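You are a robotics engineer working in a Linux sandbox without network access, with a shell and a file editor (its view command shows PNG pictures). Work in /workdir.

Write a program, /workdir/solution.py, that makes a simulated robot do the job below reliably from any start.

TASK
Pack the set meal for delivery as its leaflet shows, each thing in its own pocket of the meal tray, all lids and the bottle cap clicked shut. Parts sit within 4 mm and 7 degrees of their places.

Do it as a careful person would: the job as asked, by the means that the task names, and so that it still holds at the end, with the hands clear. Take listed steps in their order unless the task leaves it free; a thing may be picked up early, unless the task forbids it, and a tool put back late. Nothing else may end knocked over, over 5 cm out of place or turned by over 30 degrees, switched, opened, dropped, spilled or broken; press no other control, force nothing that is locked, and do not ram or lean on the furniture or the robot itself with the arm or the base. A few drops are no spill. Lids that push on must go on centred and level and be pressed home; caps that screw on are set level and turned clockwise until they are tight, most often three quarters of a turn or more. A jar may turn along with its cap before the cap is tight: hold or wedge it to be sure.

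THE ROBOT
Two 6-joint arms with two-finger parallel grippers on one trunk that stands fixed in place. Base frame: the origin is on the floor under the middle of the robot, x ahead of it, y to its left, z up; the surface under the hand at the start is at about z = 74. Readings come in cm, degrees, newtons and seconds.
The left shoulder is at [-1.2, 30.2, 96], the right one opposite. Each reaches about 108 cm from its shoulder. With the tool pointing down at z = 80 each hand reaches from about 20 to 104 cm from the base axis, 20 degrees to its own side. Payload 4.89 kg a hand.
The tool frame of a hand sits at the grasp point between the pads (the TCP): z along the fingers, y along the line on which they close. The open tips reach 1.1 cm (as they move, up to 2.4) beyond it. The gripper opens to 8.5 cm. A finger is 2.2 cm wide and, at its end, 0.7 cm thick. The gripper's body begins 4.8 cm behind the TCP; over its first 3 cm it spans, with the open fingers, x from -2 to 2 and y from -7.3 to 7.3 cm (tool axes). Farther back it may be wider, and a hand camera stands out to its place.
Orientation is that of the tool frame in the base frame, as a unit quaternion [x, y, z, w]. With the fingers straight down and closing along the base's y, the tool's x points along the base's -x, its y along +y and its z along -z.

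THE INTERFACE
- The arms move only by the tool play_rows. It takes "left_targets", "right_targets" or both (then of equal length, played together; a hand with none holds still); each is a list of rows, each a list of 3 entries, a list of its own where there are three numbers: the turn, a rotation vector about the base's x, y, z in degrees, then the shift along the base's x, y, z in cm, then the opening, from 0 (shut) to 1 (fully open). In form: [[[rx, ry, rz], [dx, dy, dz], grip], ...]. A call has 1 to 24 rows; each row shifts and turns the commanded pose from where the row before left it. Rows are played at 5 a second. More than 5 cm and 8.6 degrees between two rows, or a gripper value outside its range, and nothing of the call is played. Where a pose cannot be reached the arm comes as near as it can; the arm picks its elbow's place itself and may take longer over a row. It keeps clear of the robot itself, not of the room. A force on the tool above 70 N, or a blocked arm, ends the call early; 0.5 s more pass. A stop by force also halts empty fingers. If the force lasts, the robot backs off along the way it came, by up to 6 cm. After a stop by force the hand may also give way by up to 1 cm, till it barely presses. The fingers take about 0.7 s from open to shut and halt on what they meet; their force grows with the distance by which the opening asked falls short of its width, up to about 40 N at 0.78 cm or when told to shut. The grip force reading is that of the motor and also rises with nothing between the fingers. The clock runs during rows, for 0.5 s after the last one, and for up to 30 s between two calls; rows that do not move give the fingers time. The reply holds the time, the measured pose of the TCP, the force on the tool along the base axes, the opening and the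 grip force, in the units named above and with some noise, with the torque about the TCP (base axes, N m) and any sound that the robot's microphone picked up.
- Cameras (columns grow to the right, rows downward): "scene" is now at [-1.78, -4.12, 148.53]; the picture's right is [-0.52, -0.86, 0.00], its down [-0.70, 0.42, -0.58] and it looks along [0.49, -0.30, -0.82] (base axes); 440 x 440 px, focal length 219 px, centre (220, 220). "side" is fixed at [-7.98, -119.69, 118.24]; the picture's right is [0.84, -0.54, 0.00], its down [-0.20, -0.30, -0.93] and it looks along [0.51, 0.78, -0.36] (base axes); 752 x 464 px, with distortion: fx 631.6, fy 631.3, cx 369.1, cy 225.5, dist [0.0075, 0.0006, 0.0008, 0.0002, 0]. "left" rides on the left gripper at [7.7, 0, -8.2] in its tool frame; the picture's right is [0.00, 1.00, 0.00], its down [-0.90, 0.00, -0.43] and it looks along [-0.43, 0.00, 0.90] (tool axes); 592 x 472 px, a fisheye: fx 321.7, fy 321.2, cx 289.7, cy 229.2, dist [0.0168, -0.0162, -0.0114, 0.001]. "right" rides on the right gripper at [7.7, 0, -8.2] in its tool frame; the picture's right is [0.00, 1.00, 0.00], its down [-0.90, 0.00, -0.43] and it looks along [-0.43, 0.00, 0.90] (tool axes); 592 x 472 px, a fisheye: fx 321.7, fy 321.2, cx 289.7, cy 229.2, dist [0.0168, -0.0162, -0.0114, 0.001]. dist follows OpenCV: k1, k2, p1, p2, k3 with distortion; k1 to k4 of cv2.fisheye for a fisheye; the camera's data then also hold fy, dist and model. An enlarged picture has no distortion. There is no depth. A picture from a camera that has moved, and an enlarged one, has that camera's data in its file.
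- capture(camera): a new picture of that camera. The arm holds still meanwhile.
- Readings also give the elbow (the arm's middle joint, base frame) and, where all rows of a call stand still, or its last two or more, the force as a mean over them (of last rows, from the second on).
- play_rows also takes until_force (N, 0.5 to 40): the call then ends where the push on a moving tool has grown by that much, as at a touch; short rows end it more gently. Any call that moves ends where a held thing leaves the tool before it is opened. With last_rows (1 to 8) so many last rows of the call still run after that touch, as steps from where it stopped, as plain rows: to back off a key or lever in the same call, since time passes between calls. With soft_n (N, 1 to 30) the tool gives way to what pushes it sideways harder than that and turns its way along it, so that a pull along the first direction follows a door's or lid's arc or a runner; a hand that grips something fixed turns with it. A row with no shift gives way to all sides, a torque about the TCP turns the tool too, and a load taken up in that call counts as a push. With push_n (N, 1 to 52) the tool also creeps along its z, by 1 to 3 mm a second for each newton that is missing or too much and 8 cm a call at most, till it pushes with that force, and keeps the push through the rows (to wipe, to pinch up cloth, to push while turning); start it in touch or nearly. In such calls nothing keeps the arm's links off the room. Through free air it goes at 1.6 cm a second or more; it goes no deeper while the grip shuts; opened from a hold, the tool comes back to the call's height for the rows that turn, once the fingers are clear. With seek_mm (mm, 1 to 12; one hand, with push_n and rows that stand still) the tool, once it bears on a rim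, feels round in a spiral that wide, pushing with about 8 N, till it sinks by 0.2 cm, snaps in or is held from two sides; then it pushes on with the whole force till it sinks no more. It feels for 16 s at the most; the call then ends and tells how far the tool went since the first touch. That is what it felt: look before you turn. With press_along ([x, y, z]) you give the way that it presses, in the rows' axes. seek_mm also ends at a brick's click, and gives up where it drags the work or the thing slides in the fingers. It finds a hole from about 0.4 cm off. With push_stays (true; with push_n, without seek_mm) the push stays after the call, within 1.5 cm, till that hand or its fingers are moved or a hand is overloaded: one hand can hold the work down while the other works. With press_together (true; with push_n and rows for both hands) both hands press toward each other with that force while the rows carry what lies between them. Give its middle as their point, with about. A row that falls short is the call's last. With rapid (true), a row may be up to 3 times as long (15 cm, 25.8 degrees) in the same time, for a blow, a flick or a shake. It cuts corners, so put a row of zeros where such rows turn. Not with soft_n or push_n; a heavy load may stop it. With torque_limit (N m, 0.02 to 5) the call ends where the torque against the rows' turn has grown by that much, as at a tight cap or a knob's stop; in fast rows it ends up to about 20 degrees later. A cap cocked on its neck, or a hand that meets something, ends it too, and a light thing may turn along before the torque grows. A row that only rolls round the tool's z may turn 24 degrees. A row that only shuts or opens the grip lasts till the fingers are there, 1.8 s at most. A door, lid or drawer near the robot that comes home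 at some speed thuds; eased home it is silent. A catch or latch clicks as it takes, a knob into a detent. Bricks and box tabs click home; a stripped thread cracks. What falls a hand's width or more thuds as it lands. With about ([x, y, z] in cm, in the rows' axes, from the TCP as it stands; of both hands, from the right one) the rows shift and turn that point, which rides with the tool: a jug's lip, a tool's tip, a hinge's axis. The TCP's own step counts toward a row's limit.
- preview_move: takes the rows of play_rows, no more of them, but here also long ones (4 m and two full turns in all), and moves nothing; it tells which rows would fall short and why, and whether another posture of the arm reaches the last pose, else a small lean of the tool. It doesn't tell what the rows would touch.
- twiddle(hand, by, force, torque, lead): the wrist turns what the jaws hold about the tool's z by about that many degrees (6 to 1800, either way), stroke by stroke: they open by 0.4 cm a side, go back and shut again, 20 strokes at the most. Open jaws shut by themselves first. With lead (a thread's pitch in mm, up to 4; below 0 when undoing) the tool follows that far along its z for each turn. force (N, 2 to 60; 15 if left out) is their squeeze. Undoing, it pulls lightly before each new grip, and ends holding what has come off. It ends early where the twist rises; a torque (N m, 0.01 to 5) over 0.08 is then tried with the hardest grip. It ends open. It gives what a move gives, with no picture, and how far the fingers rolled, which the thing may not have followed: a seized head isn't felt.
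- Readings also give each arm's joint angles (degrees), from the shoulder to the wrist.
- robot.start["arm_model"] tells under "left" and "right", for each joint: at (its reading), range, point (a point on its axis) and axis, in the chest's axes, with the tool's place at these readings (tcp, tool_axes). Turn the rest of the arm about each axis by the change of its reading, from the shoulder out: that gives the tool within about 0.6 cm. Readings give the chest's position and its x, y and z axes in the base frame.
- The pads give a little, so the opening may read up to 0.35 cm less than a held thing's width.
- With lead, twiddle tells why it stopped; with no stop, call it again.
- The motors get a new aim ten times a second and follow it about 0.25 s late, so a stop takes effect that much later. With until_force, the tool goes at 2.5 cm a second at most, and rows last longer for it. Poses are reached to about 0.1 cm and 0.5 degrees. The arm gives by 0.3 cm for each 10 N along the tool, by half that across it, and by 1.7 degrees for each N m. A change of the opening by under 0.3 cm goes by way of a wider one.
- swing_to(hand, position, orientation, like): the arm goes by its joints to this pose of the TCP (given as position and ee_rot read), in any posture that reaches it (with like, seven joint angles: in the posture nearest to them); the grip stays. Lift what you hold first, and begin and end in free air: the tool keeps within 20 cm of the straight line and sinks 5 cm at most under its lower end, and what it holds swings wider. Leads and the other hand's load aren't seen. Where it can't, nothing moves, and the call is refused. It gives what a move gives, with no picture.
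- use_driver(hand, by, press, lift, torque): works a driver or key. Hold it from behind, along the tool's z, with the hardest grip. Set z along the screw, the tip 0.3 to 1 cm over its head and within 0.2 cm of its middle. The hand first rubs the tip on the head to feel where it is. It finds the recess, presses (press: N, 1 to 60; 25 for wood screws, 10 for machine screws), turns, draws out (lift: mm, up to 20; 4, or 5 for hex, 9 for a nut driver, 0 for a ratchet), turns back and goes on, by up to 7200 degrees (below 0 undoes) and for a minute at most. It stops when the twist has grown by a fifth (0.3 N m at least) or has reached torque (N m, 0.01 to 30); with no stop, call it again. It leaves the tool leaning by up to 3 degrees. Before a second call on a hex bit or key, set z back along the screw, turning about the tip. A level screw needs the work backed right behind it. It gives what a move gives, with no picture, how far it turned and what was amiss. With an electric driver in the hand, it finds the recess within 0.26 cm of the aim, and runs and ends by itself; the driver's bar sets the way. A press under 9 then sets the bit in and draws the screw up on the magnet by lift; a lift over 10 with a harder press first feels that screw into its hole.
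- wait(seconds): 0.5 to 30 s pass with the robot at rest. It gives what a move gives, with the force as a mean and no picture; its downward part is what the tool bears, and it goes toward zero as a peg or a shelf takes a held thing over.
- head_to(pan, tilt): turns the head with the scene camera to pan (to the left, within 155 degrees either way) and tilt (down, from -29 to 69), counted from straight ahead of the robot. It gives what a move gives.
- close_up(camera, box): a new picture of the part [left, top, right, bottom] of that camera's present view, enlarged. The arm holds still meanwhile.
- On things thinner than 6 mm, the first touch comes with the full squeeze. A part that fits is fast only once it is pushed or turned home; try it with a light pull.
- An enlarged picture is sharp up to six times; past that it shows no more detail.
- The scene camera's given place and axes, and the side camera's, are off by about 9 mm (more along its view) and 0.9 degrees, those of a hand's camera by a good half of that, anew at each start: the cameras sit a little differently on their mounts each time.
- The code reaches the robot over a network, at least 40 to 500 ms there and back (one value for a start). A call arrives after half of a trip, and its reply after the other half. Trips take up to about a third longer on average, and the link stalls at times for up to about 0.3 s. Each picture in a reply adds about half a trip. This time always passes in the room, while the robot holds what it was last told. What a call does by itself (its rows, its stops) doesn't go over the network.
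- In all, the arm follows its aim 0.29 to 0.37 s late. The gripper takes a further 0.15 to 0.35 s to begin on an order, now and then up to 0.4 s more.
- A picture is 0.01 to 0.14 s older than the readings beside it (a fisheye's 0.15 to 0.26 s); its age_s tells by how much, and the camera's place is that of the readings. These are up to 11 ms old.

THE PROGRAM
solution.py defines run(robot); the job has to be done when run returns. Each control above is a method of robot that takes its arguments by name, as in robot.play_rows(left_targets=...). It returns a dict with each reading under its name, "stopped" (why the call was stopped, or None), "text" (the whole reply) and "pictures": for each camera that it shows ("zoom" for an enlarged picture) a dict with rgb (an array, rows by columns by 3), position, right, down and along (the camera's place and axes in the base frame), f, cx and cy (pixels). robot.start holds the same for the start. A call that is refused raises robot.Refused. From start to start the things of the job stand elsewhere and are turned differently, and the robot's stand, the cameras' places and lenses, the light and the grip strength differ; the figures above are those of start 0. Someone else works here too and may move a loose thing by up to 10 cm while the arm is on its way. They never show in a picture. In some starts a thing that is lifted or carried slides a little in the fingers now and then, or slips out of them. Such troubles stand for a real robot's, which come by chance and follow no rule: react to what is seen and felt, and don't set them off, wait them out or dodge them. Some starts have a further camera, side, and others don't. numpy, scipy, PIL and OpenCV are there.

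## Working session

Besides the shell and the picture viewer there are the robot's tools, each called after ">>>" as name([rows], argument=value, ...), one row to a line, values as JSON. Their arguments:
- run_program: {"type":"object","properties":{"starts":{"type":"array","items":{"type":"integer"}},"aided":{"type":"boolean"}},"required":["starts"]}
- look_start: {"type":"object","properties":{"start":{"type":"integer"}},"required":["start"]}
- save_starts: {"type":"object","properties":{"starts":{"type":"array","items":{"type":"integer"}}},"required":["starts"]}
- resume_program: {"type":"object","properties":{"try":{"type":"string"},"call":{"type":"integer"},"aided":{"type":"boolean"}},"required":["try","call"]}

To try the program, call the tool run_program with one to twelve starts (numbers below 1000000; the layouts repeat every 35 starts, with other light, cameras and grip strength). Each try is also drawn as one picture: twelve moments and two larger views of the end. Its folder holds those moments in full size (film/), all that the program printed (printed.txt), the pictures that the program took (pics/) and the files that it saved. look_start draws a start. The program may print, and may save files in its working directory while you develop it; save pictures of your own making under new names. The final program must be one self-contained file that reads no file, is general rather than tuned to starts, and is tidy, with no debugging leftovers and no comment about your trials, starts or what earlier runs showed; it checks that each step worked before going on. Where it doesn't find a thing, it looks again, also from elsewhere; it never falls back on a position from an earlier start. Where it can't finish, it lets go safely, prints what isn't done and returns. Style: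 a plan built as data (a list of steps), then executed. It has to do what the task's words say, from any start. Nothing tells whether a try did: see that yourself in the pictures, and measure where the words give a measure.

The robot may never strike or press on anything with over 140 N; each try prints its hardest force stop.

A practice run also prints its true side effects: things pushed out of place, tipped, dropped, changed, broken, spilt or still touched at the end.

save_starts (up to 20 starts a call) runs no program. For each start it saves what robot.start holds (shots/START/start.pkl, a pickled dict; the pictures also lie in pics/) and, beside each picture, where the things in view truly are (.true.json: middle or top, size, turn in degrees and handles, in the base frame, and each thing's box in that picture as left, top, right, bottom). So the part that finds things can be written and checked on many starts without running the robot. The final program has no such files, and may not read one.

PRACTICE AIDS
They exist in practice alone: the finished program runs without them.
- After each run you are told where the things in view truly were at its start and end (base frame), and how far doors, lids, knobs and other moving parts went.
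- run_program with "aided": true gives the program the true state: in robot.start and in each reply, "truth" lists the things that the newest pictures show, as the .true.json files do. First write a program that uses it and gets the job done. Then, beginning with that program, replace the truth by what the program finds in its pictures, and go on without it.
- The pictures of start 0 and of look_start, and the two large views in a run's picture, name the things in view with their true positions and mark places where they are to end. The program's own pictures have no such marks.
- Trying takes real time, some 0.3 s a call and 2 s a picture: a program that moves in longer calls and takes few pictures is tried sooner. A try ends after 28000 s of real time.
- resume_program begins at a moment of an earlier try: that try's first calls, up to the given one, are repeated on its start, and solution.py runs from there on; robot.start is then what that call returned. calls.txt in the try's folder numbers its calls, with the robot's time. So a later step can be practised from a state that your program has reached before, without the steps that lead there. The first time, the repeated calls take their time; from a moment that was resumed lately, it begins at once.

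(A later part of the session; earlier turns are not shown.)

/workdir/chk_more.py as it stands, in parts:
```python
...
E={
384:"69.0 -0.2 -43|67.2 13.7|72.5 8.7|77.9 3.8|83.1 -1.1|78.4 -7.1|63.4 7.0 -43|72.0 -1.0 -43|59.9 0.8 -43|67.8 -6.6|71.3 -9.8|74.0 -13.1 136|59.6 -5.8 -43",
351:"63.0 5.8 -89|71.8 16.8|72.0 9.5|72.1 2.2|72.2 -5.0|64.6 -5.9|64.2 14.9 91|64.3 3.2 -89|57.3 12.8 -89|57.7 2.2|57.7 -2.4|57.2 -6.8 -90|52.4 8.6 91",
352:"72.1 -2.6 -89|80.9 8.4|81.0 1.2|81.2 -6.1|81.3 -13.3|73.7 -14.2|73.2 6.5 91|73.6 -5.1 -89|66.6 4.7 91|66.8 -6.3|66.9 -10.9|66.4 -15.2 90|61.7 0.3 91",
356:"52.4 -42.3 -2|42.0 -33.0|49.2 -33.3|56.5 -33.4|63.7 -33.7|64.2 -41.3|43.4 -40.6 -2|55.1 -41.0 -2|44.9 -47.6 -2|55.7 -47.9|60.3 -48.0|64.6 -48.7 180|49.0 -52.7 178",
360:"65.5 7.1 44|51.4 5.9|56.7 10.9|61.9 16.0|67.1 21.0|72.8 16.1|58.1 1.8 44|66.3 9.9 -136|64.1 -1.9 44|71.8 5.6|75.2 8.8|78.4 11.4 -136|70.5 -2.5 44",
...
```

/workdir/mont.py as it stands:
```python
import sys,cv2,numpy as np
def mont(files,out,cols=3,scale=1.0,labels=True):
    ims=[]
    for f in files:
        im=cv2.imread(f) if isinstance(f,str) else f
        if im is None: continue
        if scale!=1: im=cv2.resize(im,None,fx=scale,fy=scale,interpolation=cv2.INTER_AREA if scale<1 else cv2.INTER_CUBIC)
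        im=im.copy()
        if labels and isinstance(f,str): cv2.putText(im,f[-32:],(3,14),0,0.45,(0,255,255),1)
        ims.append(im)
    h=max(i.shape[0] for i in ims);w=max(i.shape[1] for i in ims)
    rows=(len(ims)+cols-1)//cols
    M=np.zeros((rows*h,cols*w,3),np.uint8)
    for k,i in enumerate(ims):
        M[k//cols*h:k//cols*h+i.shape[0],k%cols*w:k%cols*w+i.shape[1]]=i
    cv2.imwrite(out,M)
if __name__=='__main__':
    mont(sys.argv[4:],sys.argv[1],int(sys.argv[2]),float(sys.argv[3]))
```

View /tmp/a.png

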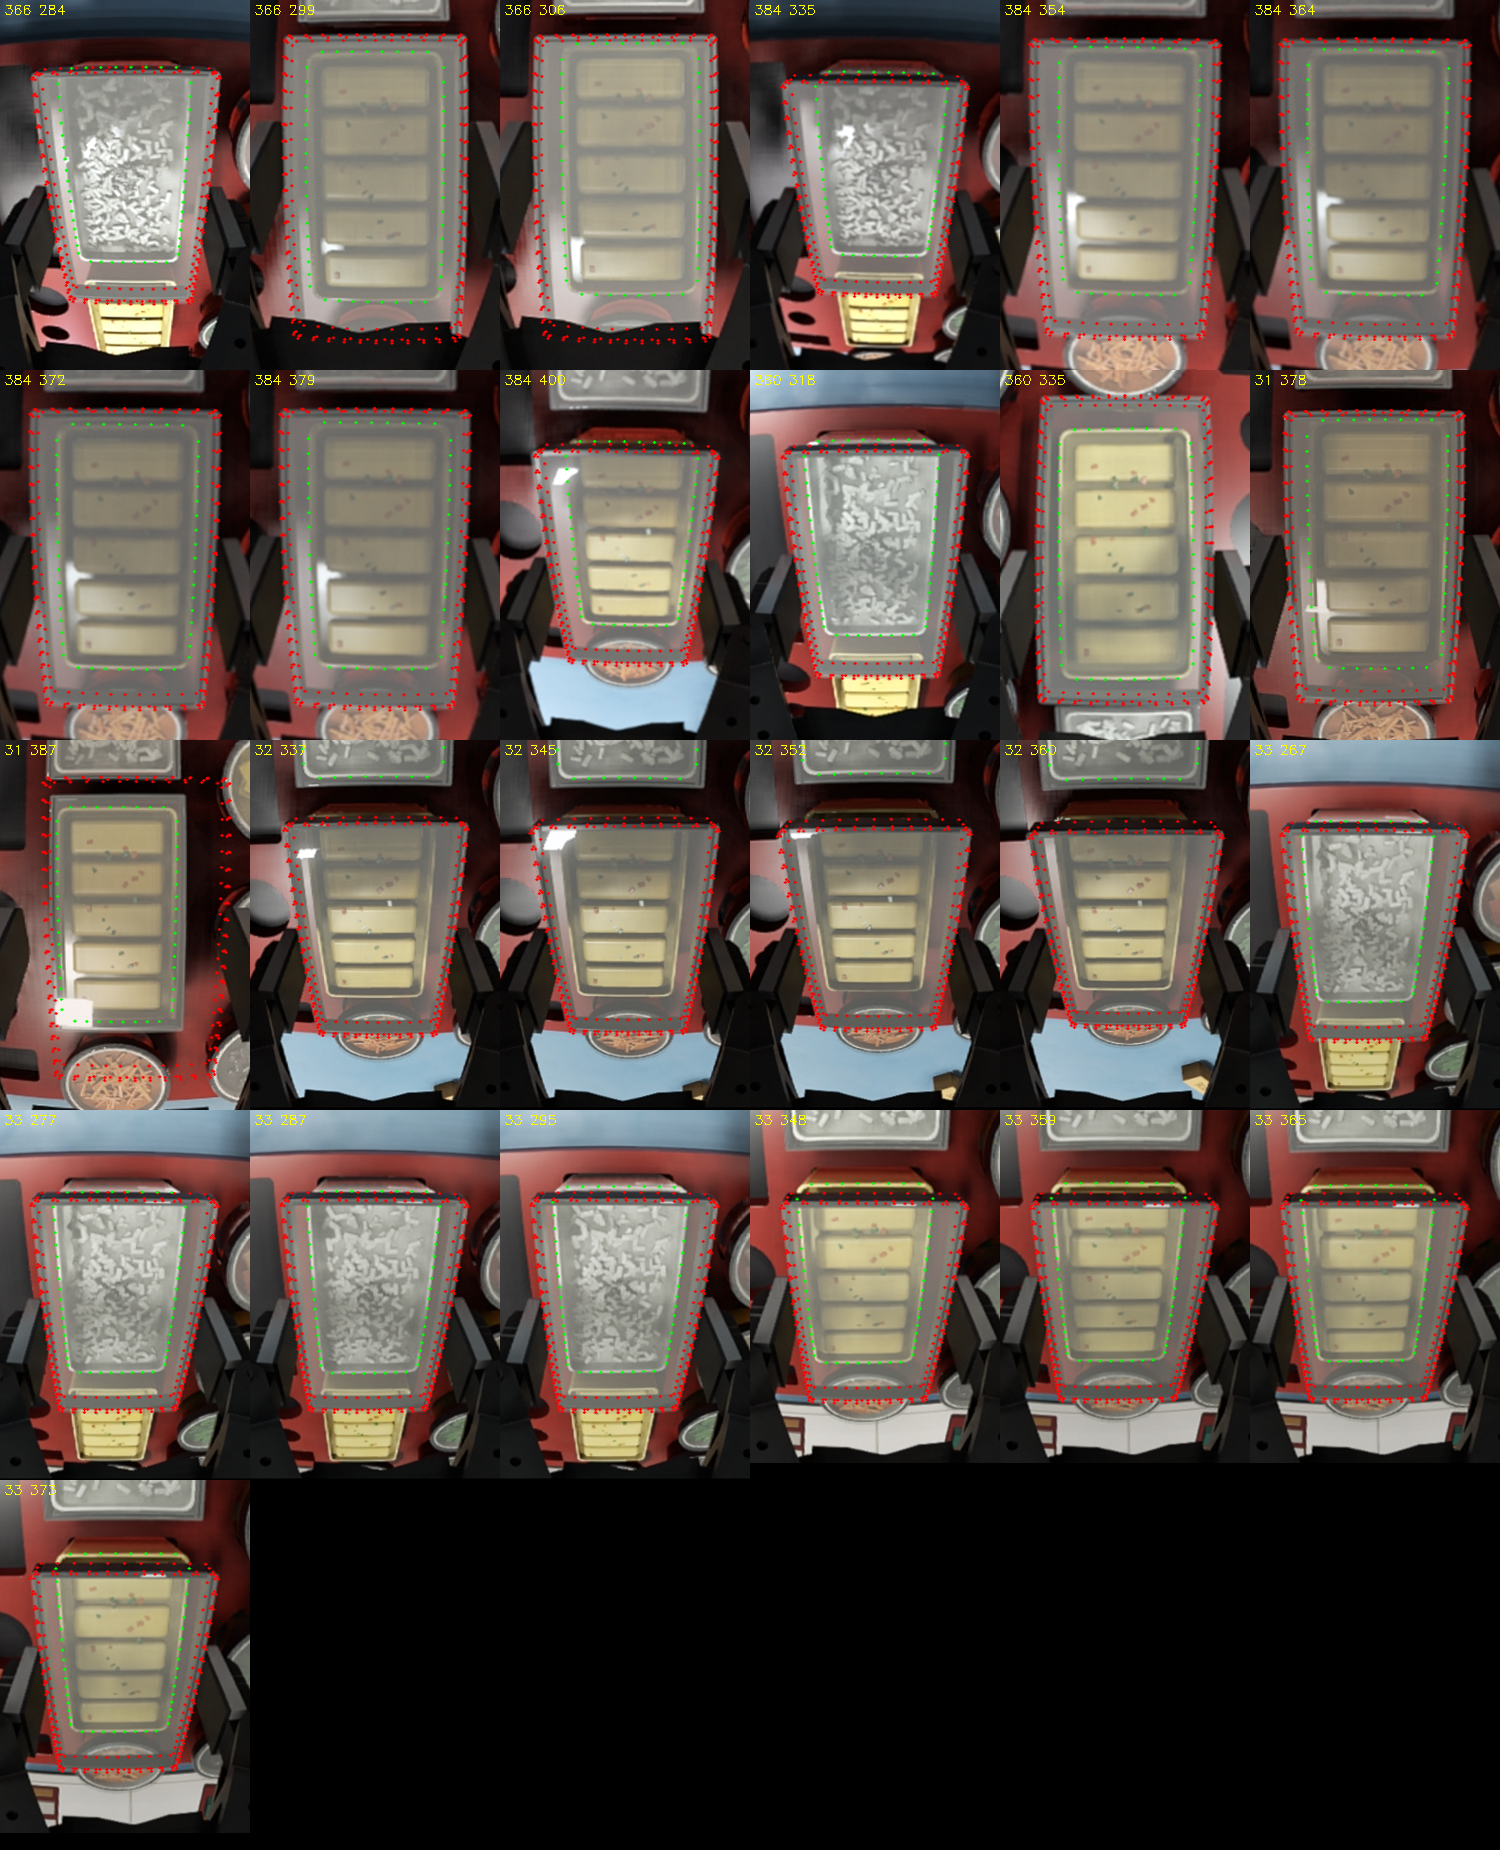

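```bash
cd /workdir && cat > t_end.py <<'E'
import sys,glob
from mont import mont
fs=[]
for r in sys.argv[1:]:
    p=sorted(glob.glob(f'runs/{r}/pics/*.png')); fs+=[p[-4],p[-1]]
mont(fs,'/tmp/end.png',4,0.72)
E
python t_end.py 039_start{384,351,352,356,360,366}; cmp solution.py old/final_039.py && echo same
```

```text
same
```

View /tmp/end.png

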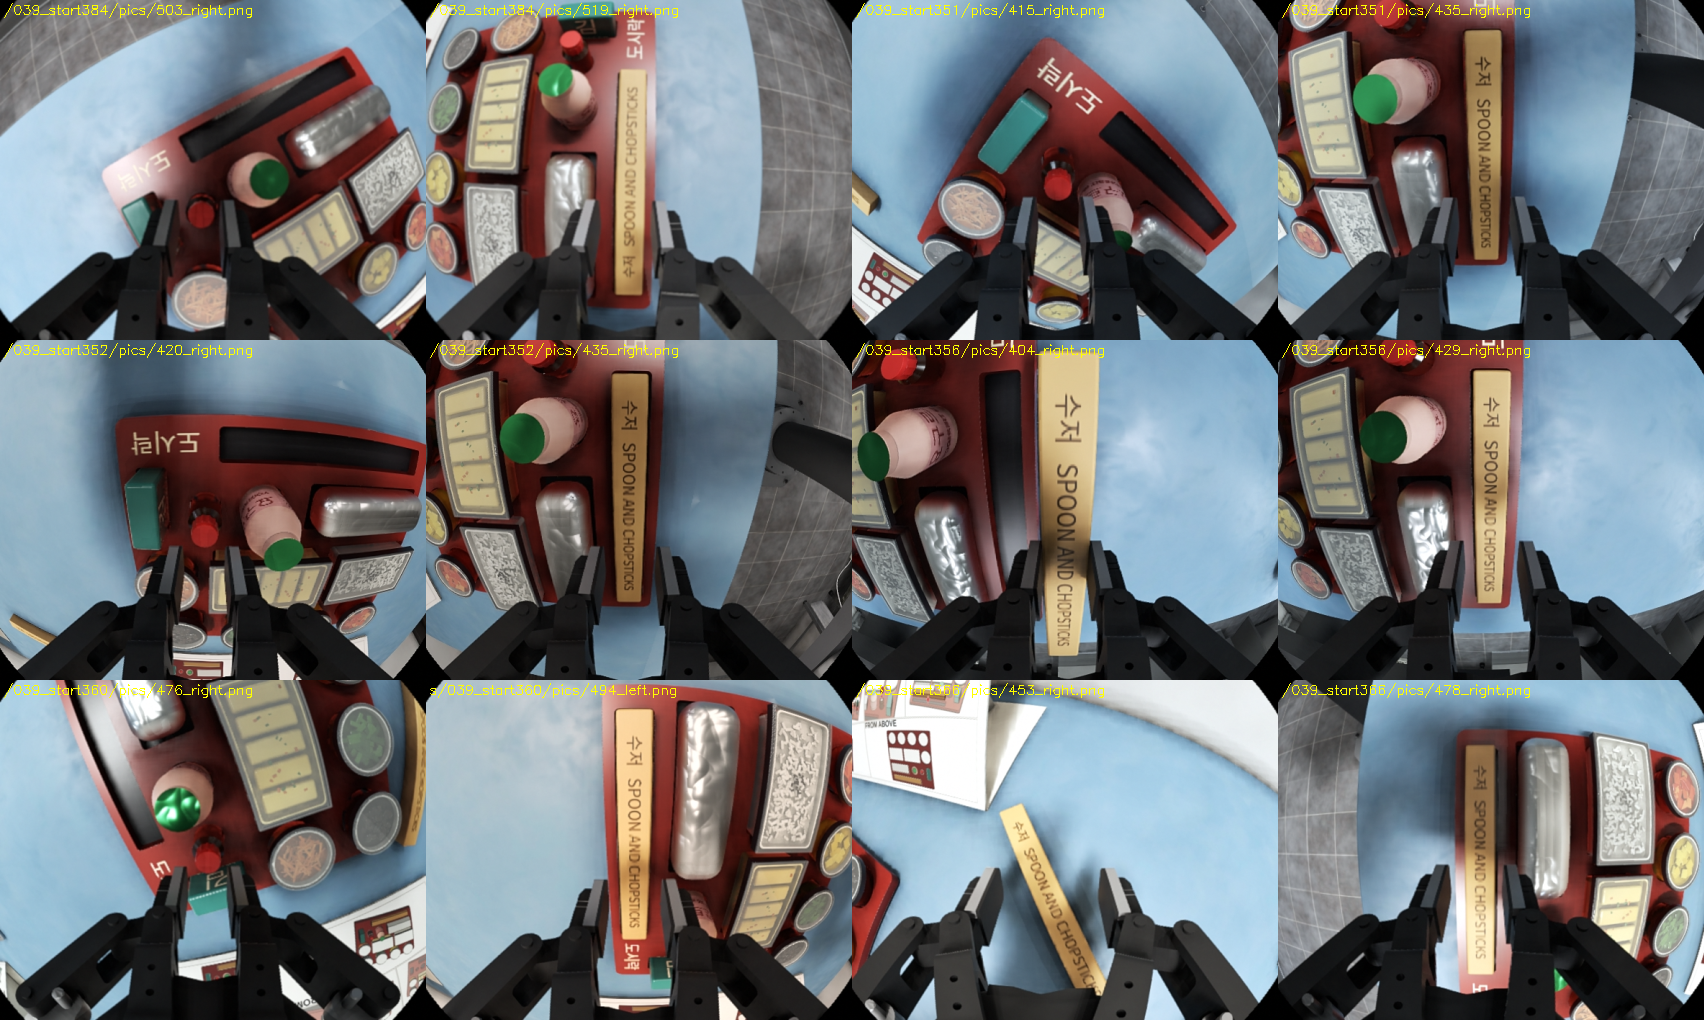

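>>> run_program(starts=[423,425,428,431,434,439])

```text
start 423: the program ran to its end; ended at 705 s after 397 calls; force stops 0; side effects: none; picture: runs/040_start423/film.png
truly, at the start (base frame, cm): meal tray middle [48.9, -49.3, 74.8], turned -90.0 degrees; kimchi cup middle [64.7, -8.8, 75.9], turned 168.0 degrees; pickled radish cup middle [29.3, -35.5, 75.9], turned 129.0 degrees; spinach cup middle [38.5, -18.0, 75.9], turned 150.0 degrees; braised bean cup middle [38.4, -27.9, 75.9], turned -168.0 degrees; carrot salad cup middle [31.2, -26.1, 75.9], turned 0.0 degrees; rice tub middle [52.6, -71.8, 75.9], turned -79.0 degrees; rolled omelette tub middle [42.7, -85.3, 75.9], turned 87.0 degrees; foil rice roll middle [28.5, -66.5, 75.9], turned -75.0 degrees; yoghurt drink middle [39.5, -7.8, 77.7], turned -155.0 degrees; soy sauce bottle middle [28.2, -47.5, 76.5], turned 162.0 degrees; seaweed packet middle [33.4, -80.9, 76.2], turned 86.0 degrees; cutlery box middle [75.8, -78.0, 75.1], turned 30.0 degrees; round lid middle [47.4, -28.8, 74.5], turned -73.0 degrees; round lid middle [61.8, -28.2, 74.5], turned -103.0 degrees; round lid middle [61.6, -18.6, 74.5], turned 114.0 degrees
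truly, at the end (base frame, cm): meal tray middle [48.7, -49.5, 74.8], turned -91.0 degrees; kimchi cup middle [57.8, -38.8, 76.3], turned 137.0 degrees; pickled radish cup middle [57.9, -46.0, 76.3], turned 118.0 degrees; spinach cup middle [57.7, -53.3, 76.3], turned 99.0 degrees; braised bean cup middle [57.6, -60.6, 76.3], turned 161.0 degrees; carrot salad cup middle [49.8, -61.2, 76.3], turned -49.0 degrees; rice tub middle [50.3, -40.6, 76.3], turned -91.0 degrees; rolled omelette tub middle [50.1, -52.1, 76.3], turned 89.0 degrees; foil rice roll middle [43.4, -42.2, 76.3], turned -91.0 degrees; yoghurt drink middle [43.3, -53.0, 78.1], turned 134.0 degrees; soy sauce bottle middle [43.2, -57.6, 76.9], turned 142.0 degrees; seaweed packet middle [42.5, -61.9, 76.6], turned 87.0 degrees; cutlery box middle [38.3, -46.4, 75.5], turned -91.0 degrees; round lid middle [57.9, -46.0, 77.9], turned -94.0 degrees; round lid middle [57.6, -60.6, 77.9], turned -132.0 degrees; round lid middle [49.8, -61.2, 77.9], turned 62.0 degrees
tub lid onto omelette: it would not go home, and is gripped anew
The meal is packed.

start 425: the program ran to its end; ended at 758 s after 352 calls; force stops 0; side effects: none; picture: runs/040_start425/film.png
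truly, at the start (base frame, cm): meal tray middle [52.0, -54.3, 74.8], turned -89.0 degrees; kimchi cup middle [48.7, -22.9, 75.9], turned -90.0 degrees; pickled radish cup middle [37.2, -33.7, 75.9], turned 3.0 degrees; spinach cup middle [57.7, -23.7, 75.9], turned -62.0 degrees; braised bean cup middle [45.1, -32.0, 75.9], turned -7.0 degrees; carrot salad cup middle [41.1, -24.4, 75.9], turned -91.0 degrees; rice tub middle [57.7, -77.9, 75.9], turned -76.0 degrees; rolled omelette tub middle [45.4, -91.0, 75.9], turned -72.0 degrees; foil rice roll middle [40.2, -78.6, 75.9], turned 154.0 degrees; yoghurt drink middle [39.1, -15.4, 77.7], turned 56.0 degrees; soy sauce bottle middle [33.0, -15.4, 76.5], turned 94.0 degrees; seaweed packet middle [34.1, -93.9, 76.2], turned 58.0 degrees; cutlery box middle [74.2, -88.9, 75.1], turned 138.0 degrees; round lid middle [56.9, -32.9, 74.5], turned -146.0 degrees; round lid middle [67.6, -31.8, 74.5], turned 24.0 degrees; round lid middle [66.1, -14.6, 74.5], turned -78.0 degrees
truly, at the end (base frame, cm): meal tray middle [52.1, -54.3, 74.8], turned -89.0 degrees; kimchi cup middle [60.8, -43.3, 76.3], turned -119.0 degrees; pickled radish cup middle [61.0, -50.6, 76.3], turned -5.0 degrees; spinach cup middle [61.2, -57.8, 76.3], turned -103.0 degrees; braised bean cup middle [61.3, -65.0, 76.3], turned -45.0 degrees; carrot salad cup middle [53.6, -66.0, 76.3], turned -111.0 degrees; rice tub middle [53.3, -45.3, 76.3], turned -89.0 degrees; rolled omelette tub middle [53.5, -56.9, 76.3], turned -89.0 degrees; foil rice roll middle [46.5, -47.2, 76.3], turned 91.0 degrees; yoghurt drink middle [46.7, -58.0, 78.1], turned -3.0 degrees; soy sauce bottle middle [46.8, -62.6, 76.9], turned 15.0 degrees; seaweed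 packet middle [46.3, -66.9, 76.6], turned 91.0 degrees; cutlery box middle [41.6, -51.5, 75.5], turned 91.0 degrees; round lid middle [61.0, -50.6, 77.9], turned -154.0 degrees; round lid middle [61.2, -57.8, 77.9], turned -4.0 degrees; round lid middle [61.3, -65.0, 77.9], turned -126.0 degrees
cup lid onto kimchi: the cup lid was not standing where it had been
The meal is packed.

start 428: the program ran to its end; ended at 1115 s after 491 calls; force stops 0; side effects: none; picture: runs/040_start428/film.png
truly, at the start (base frame, cm): meal tray middle [46.4, -43.0, 74.8], turned -86.0 degrees; kimchi cup middle [41.2, -13.3, 75.9], turned -86.0 degrees; pickled radish cup middle [30.7, -21.4, 75.9], turned 112.0 degrees; spinach cup middle [49.9, -13.9, 75.9], turned -97.0 degrees; braised bean cup middle [39.0, -21.3, 75.9], turned 86.0 degrees; carrot salad cup middle [31.7, -11.1, 75.9], turned -97.0 degrees; rice tub middle [49.4, -66.4, 75.9], turned -86.0 degrees; rolled omelette tub middle [39.7, -82.8, 75.9], turned -91.0 degrees; foil rice roll middle [31.8, -67.5, 75.9], turned 57.0 degrees; yoghurt drink middle [67.6, -10.7, 77.7], turned -45.0 degrees; soy sauce bottle middle [34.0, -4.2, 76.5], turned 135.0 degrees; seaweed packet middle [29.3, -49.5, 76.2], turned 0.0 degrees; cutlery box middle [60.6, -77.8, 75.1], turned 95.0 degrees; round lid middle [53.7, -21.9, 74.5], turned -103.0 degrees; round lid middle [75.4, -13.1, 74.5], turned 79.0 degrees; round lid middle [63.8, -19.7, 74.5], turned -107.0 degrees
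truly, at the end (base frame, cm): meal tray middle [47.6, -43.2, 74.8], turned -85.0 degrees; kimchi cup middle [55.6, -31.7, 76.3], turned -110.0 degrees; pickled radish cup middle [56.3, -38.9, 76.3], turned 97.0 degrees; spinach cup middle [56.8, -45.9, 76.3], turned -138.0 degrees; braised bean cup middle [57.6, -53.3, 76.3], turned 51.0 degrees; carrot salad cup middle [50.0, -54.8, 76.3], turned -162.0 degrees; rice tub middle [48.2, -34.2, 76.3], turned -85.0 degrees; rolled omelette tub middle [49.2, -45.8, 76.3], turned -84.0 degrees; foil rice roll middle [41.6, -36.5, 76.3], turned 96.0 degrees; yoghurt drink middle [42.6, -47.2, 78.1], turned -85.0 degrees; soy sauce bottle middle [42.9, -51.9, 76.9], turned 48.0 degrees; seaweed packet middle [42.7, -56.2, 76.6], turned 95.0 degrees; cutlery box middle [37.0, -41.4, 75.5], turned 95.0 degrees; round lid middle [56.3, -38.9, 77.9], turned -159.0 degrees; round lid middle [50.0, -54.8, 77.9], turned -126.0 degrees; round lid middle [56.8, -45.9, 77.9], turned -133.0 degrees
radish into its pocket: the radish slipped out of the fingers
tub lid onto rice: it would not go home, and is gripped anew
soy into its pocket: the soy slipped out of the fingers
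The meal is packed.

start 431: the program ran to its end; ended at 839 s after 375 calls; force stops 0; side effects: none; picture: runs/040_start431/film.png
truly, at the start (base frame, cm): meal tray middle [69.3, 0.8, 74.8], turned -42.0 degrees; kimchi cup middle [43.3, 14.8, 75.9], turned -125.0 degrees; pickled radish cup middle [47.1, -6.4, 75.9], turned 116.0 degrees; spinach cup middle [50.2, 21.8, 75.9], turned 42.0 degrees; braised bean cup middle [48.5, 8.3, 75.9], turned -47.0 degrees; carrot salad cup middle [42.5, 0.4, 75.9], turned -127.0 degrees; rice tub middle [86.2, -15.5, 75.9], turned -45.0 degrees; rolled omelette tub middle [88.8, -34.9, 75.9], turned -42.0 degrees; foil rice roll middle [66.4, -22.2, 75.9], turned -34.0 degrees; yoghurt drink middle [46.7, 36.6, 77.7], turned -160.0 degrees; soy sauce bottle middle [38.1, 19.0, 76.5], turned -170.0 degrees; seaweed packet middle [78.1, -34.4, 76.2], turned -3.0 degrees; cutlery box middle [99.2, -7.1, 75.1], turned 33.0 degrees; round lid middle [54.2, 15.1, 74.5], turned -45.0 degrees; round lid middle [60.0, 23.5, 74.5], turned -44.0 degrees; round lid middle [56.8, 44.5, 74.5], turned -142.0 degrees
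truly, at the end (base frame, cm): meal tray middle [69.3, 0.8, 74.8], turned -42.0 degrees; kimchi cup middle [67.4, 14.7, 76.3], turned -117.0 degrees; pickled radish cup middle [72.7, 9.9, 76.3], turned 114.0 degrees; spinach cup middle [78.0, 4.9, 76.3], turned 19.0 degrees; braised bean cup middle [83.4, 0.2, 76.3], turned -69.0 degrees; carrot salad cup middle [78.9, -5.9, 76.3], turned -120.0 degrees; rice tub middle [63.6, 8.0, 76.3], turned -42.0 degrees; rolled omelette tub middle [72.2, 0.1, 76.3], turned -42.0 degrees; foil rice roll middle [60.4, 1.7, 76.3], turned -42.0 degrees; yoghurt drink middle [68.2, -5.6, 78.1], turned 158.0 degrees; soy sauce bottle middle [71.6, -8.7, 76.9], turned 178.0 degrees; seaweed packet middle [74.4, -11.9, 76.6], turned 137.0 degrees; cutlery box middle [60.1, -4.8, 75.5], turned 138.0 degrees; round lid middle [78.0, 4.9, 77.9], turned -56.0 degrees; round lid middle [83.4, 0.2, 77.9], turned -65.0 degrees; round lid middle [78.9, -5.9, 77.9], turned 176.0 degrees
The meal is packed.

start 434: the program ran to its end; ended at 810 s after 401 calls; force stops 0; side effects: none; picture: runs/040_start434/film.png
truly, at the start (base frame, cm): meal tray middle [51.5, -2.5, 74.8], turned -93.0 degrees; kimchi cup middle [63.9, 36.8, 75.9], turned 50.0 degrees; pickled radish cup middle [33.9, 22.6, 75.9], turned 24.0 degrees; spinach cup middle [54.6, 27.1, 75.9], turned -110.0 degrees; braised bean cup middle [32.8, 2.9, 75.9], turned 174.0 degrees; carrot salad cup middle [36.7, 35.2, 75.9], turned -101.0 degrees; rice tub middle [58.1, -28.4, 75.9], turned 35.0 degrees; rolled omelette tub middle [44.1, -42.2, 75.9], turned -93.0 degrees; foil rice roll middle [36.3, -28.8, 75.9], turned 114.0 degrees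; yoghurt drink middle [76.8, 18.4, 77.7], turned 74.0 degrees; soy sauce bottle middle [43.8, 22.4, 76.5], turned 62.0 degrees; seaweed packet middle [34.9, -40.2, 76.2], turned -44.0 degrees; cutlery box middle [68.0, -37.4, 75.1], turned 88.0 degrees; round lid middle [53.0, 18.1, 74.5], turned -98.0 degrees; round lid middle [64.0, 17.9, 74.5], turned -95.0 degrees; round lid middle [62.9, 27.0, 74.5], turned -93.0 degrees
truly, at the end (base frame, cm): meal tray middle [51.6, -2.5, 74.8], turned -93.0 degrees; kimchi cup middle [61.2, 7.7, 76.3], turned 27.0 degrees; pickled radish cup middle [60.8, 0.5, 76.3], turned 11.0 degrees; spinach cup middle [60.4, -6.7, 76.3], turned -143.0 degrees; braised bean cup middle [60.0, -13.9, 76.3], turned -179.0 degrees; carrot salad cup middle [52.2, -14.3, 76.3], turned -154.0 degrees; rice tub middle [53.4, 6.5, 76.3], turned 87.0 degrees; rolled omelette tub middle [52.6, -5.1, 76.3], turned 87.0 degrees; foil rice roll middle [46.7, 5.0, 76.3], turned -93.0 degrees; yoghurt drink middle [46.0, -5.7, 78.1], turned 50.0 degrees; soy sauce bottle middle [45.6, -10.4, 76.9], turned 0.0 degrees; seaweed packet middle [44.9, -14.5, 76.6], turned -94.0 degrees; cutlery box middle [41.3, 1.1, 75.5], turned 87.0 degrees; round lid middle [60.4, -6.7, 77.9], turned -111.0 degrees; round lid middle [52.2, -14.3, 77.9], turned -128.0 degrees; round lid middle [60.0, -13.9, 77.9], turned -127.0 degrees
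kimchi into its pocket: the kimchi was not standing where it had been
soy into its pocket: the soy was not standing where it had been
The meal is packed.

start 439: the program ran to its end; ended at 1047 s after 412 calls; force stops 0; side effects: none; picture: runs/040_start439/film.png
truly, at the start (base frame, cm): meal tray middle [67.0, -8.5, 74.8], turned -45.0 degrees; kimchi cup middle [51.5, 9.7, 75.9], turned -11.0 degrees; pickled radish cup middle [37.8, -3.8, 75.9], turned -38.0 degrees; spinach cup middle [52.2, -19.1, 75.9], turned -98.0 degrees; braised bean cup middle [37.6, 10.7, 75.9], turned -134.0 degrees; carrot salad cup middle [30.2, -0.8, 75.9], turned -39.0 degrees; rice tub middle [85.4, -22.4, 75.9], turned -44.0 degrees; rolled omelette tub middle [90.0, -37.6, 75.9], turned -48.0 degrees; foil rice roll middle [78.3, -40.7, 75.9], turned 104.0 degrees; yoghurt drink middle [51.1, 34.0, 77.7], turned -129.0 degrees; soy sauce bottle middle [41.4, 2.2, 76.5], turned -26.0 degrees; seaweed packet middle [87.0, -46.9, 76.2], turned -38.0 degrees; cutlery box middle [105.3, -20.4, 75.1], turned -5.0 degrees; round lid middle [38.7, 21.7, 74.5], turned -37.0 degrees; round lid middle [62.1, 17.8, 74.5], turned 68.0 degrees; round lid middle [65.5, 31.2, 74.5], turned -167.0 degrees
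truly, at the end (base frame, cm): meal tray middle [67.0, -8.6, 74.8], turned -45.0 degrees; kimchi cup middle [65.7, 5.5, 76.3], turned -15.0 degrees; pickled radish cup middle [70.7, 0.3, 76.3], turned -54.0 degrees; spinach cup middle [75.9, -4.9, 76.3], turned -93.0 degrees; braised bean cup middle [81.0, -9.9, 76.3], turned -171.0 degrees; carrot salad cup middle [76.2, -15.9, 76.3], turned -64.0 degrees; rice tub middle [61.6, -1.2, 76.3], turned -45.0 degrees; rolled omelette tub middle [69.7, -9.5, 76.3], turned -45.0 degrees; foil rice roll middle [58.0, -7.2, 76.3], turned 136.0 degrees; yoghurt drink middle [65.5, -14.9, 78.1], turned -174.0 degrees; soy sauce bottle middle [68.9, -18.1, 76.9], turned -31.0 degrees; seaweed packet middle [71.5, -21.6, 76.6], turned -47.0 degrees; cutlery box middle [57.4, -13.7, 75.5], turned 135.0 degrees; round lid middle [65.7, 5.5, 77.9], turned -53.0 degrees; round lid middle [81.0, -9.9, 77.9], turned 44.0 degrees; round lid middle [76.2, -15.9, 77.9], turned 167.0 degrees
beans into its pocket: the beans was not standing where it had been
cutlery into its pocket: the cutlery slipped out of the fingers
The meal is packed.
```

```bash
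cd /workdir && cat >> chk_more.py <<'E'

E.update({
423:"48.7 -49.5 -91|57.8 -38.8|57.9 -46.0|57.7 -53.3|57.6 -60.6|49.8 -61.2|50.3 -40.6 -91|50.1 -52.1 89|43.4 -42.2 -91|43.3 -53.0|43.2 -57.6|42.5 -61.9 87|38.3 -46.4 -91",
425:"52.1 -54.3 -89|60.8 -43.3|61.0 -50.6|61.2 -57.8|61.3 -65.0|53.6 -66.0|53.3 -45.3 -89|53.5 -56.9 -89|46.5 -47.2 91|46.7 -58.0|46.8 -62.6|46.3 -66.9 91|41.6 -51.5 91",
428:"47.6 -43.2 -85|55.6 -31.7|56.3 -38.9|56.8 -45.9|57.6 -53.3|50.0 -54.8|48.2 -34.2 -85|49.2 -45.8 -84|41.6 -36.5 96|42.6 -47.2|42.9 -51.9|42.7 -56.2 95|37.0 -41.4 95",
431:"69.3 0.8 -42|67.4 14.7|72.7 9.9|78.0 4.9|83.4 0.2|78.9 -5.9|63.6 8.0 -42|72.2 0.1 -42|60.4 1.7 -42|68.2 -5.6|71.6 -8.7|74.4 -11.9 137|60.1 -4.8 138",
434:"51.6 -2.5 -93|61.2 7.7|60.8 0.5|60.4 -6.7|60.0 -13.9|52.2 -14.3|53.4 6.5 87|52.6 -5.1 87|46.7 5.0 -93|46.0 -5.7|45.6 -10.4|44.9 -14.5 -94|41.3 1.1 87",
439:"67.0 -8.6 -45|65.7 5.5|70.7 0.3|75.9 -4.9|81.0 -9.9|76.2 -15.9|61.6 -1.2 -45|69.7 -9.5 -45|58.0 -7.2 136|65.5 -14.9|68.9 -18.1|71.5 -21.6 -47|57.4 -13.7 135",
})
E
python chk.py; python t_end.py 040_start{423,425,428,431,434,439}
```

```text
384 worst 1.9 mm (spinach), worst turn 1 deg
351 worst 1.8 mm (spinach), worst turn 1 deg
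352 worst 2.1 mm (roll), worst turn 1 deg
356 worst 2.1 mm (spinach), worst turn 2 deg
360 worst 2.3 mm (seaweed), worst turn 0 deg
366 worst 3.3 mm (cutlery), worst turn 1 deg
423 worst 2.0 mm (beans), worst turn 2 deg
425 worst 1.4 mm (carrot), worst turn 0 deg
428 worst 2.9 mm (cutlery), worst turn 1 deg
431 worst 1.9 mm (rice), worst turn 1 deg
434 worst 2.2 mm (omelette), worst turn 1 deg
439 worst 1.9 mm (cutlery), worst turn 2 deg
```

View /tmp/end.png

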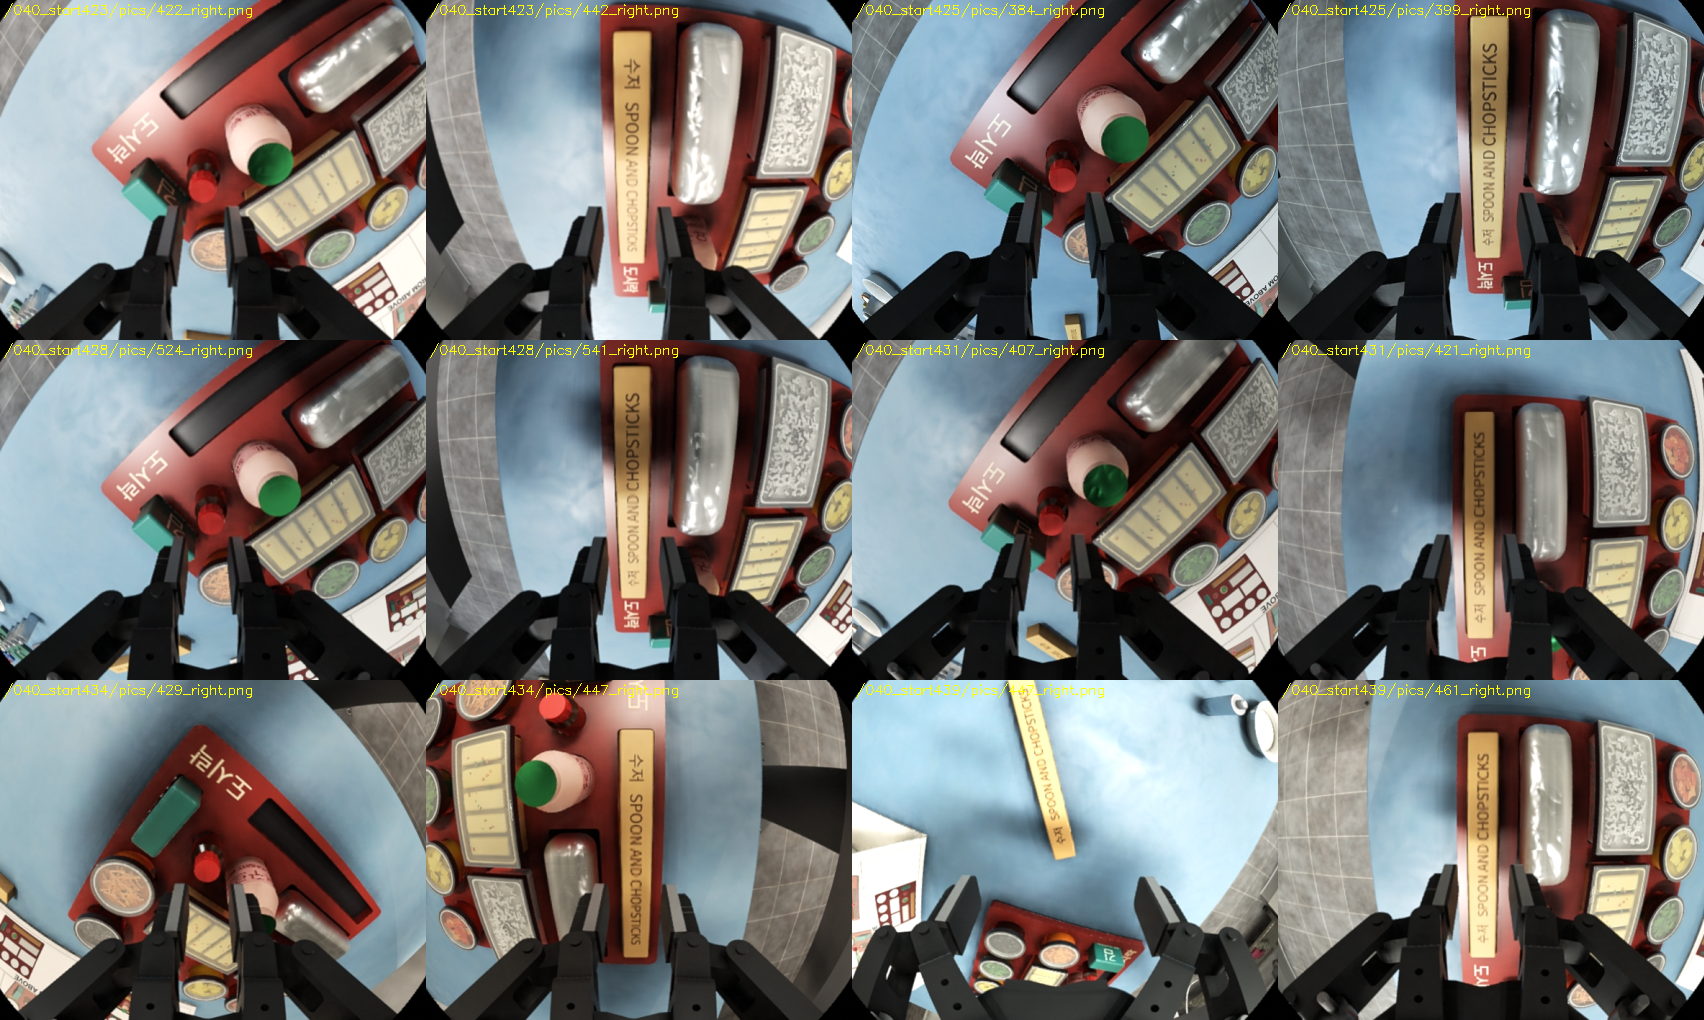

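```bash
cd /workdir && cmp solution.py old/final_039.py && echo same && wc solution.py && python -m py_compile solution.py && echo compiled && grep -nE "open\(|imwrite|imread|\.save\(|pickle|truth|np\.load|import " solution.py | head -30; grep -niE "#.*(start [0-9]|trial|try |tries|earlier run|debug)" solution.py | head; grep -n "print(" solution.py | head -40
```

```text
same
  2280  13592 111998 solution.py
compiled
5:from contextlib import contextmanager, suppress
6:from copy import copy, deepcopy
7:from dataclasses import dataclass, replace
8:from functools import cache
9:from itertools import product
11:import cv2
12:import numpy as np
13:from scipy import ndimage
14:from scipy.optimize import least_squares
15:from scipy.spatial.transform import Rotation
1723:TRIES, STEP_TIME = 10, 900.0  # a step is given up after so many tries or seconds
2070:            print(f"{step}: it would not go home, and is gripped anew")
2251:                print(f"{step}: {trouble}")
2278:        print(f"Stopped: {trouble}")
2280:    print("Not done: " + ", ".join(left) if left else "The meal is packed.")
```

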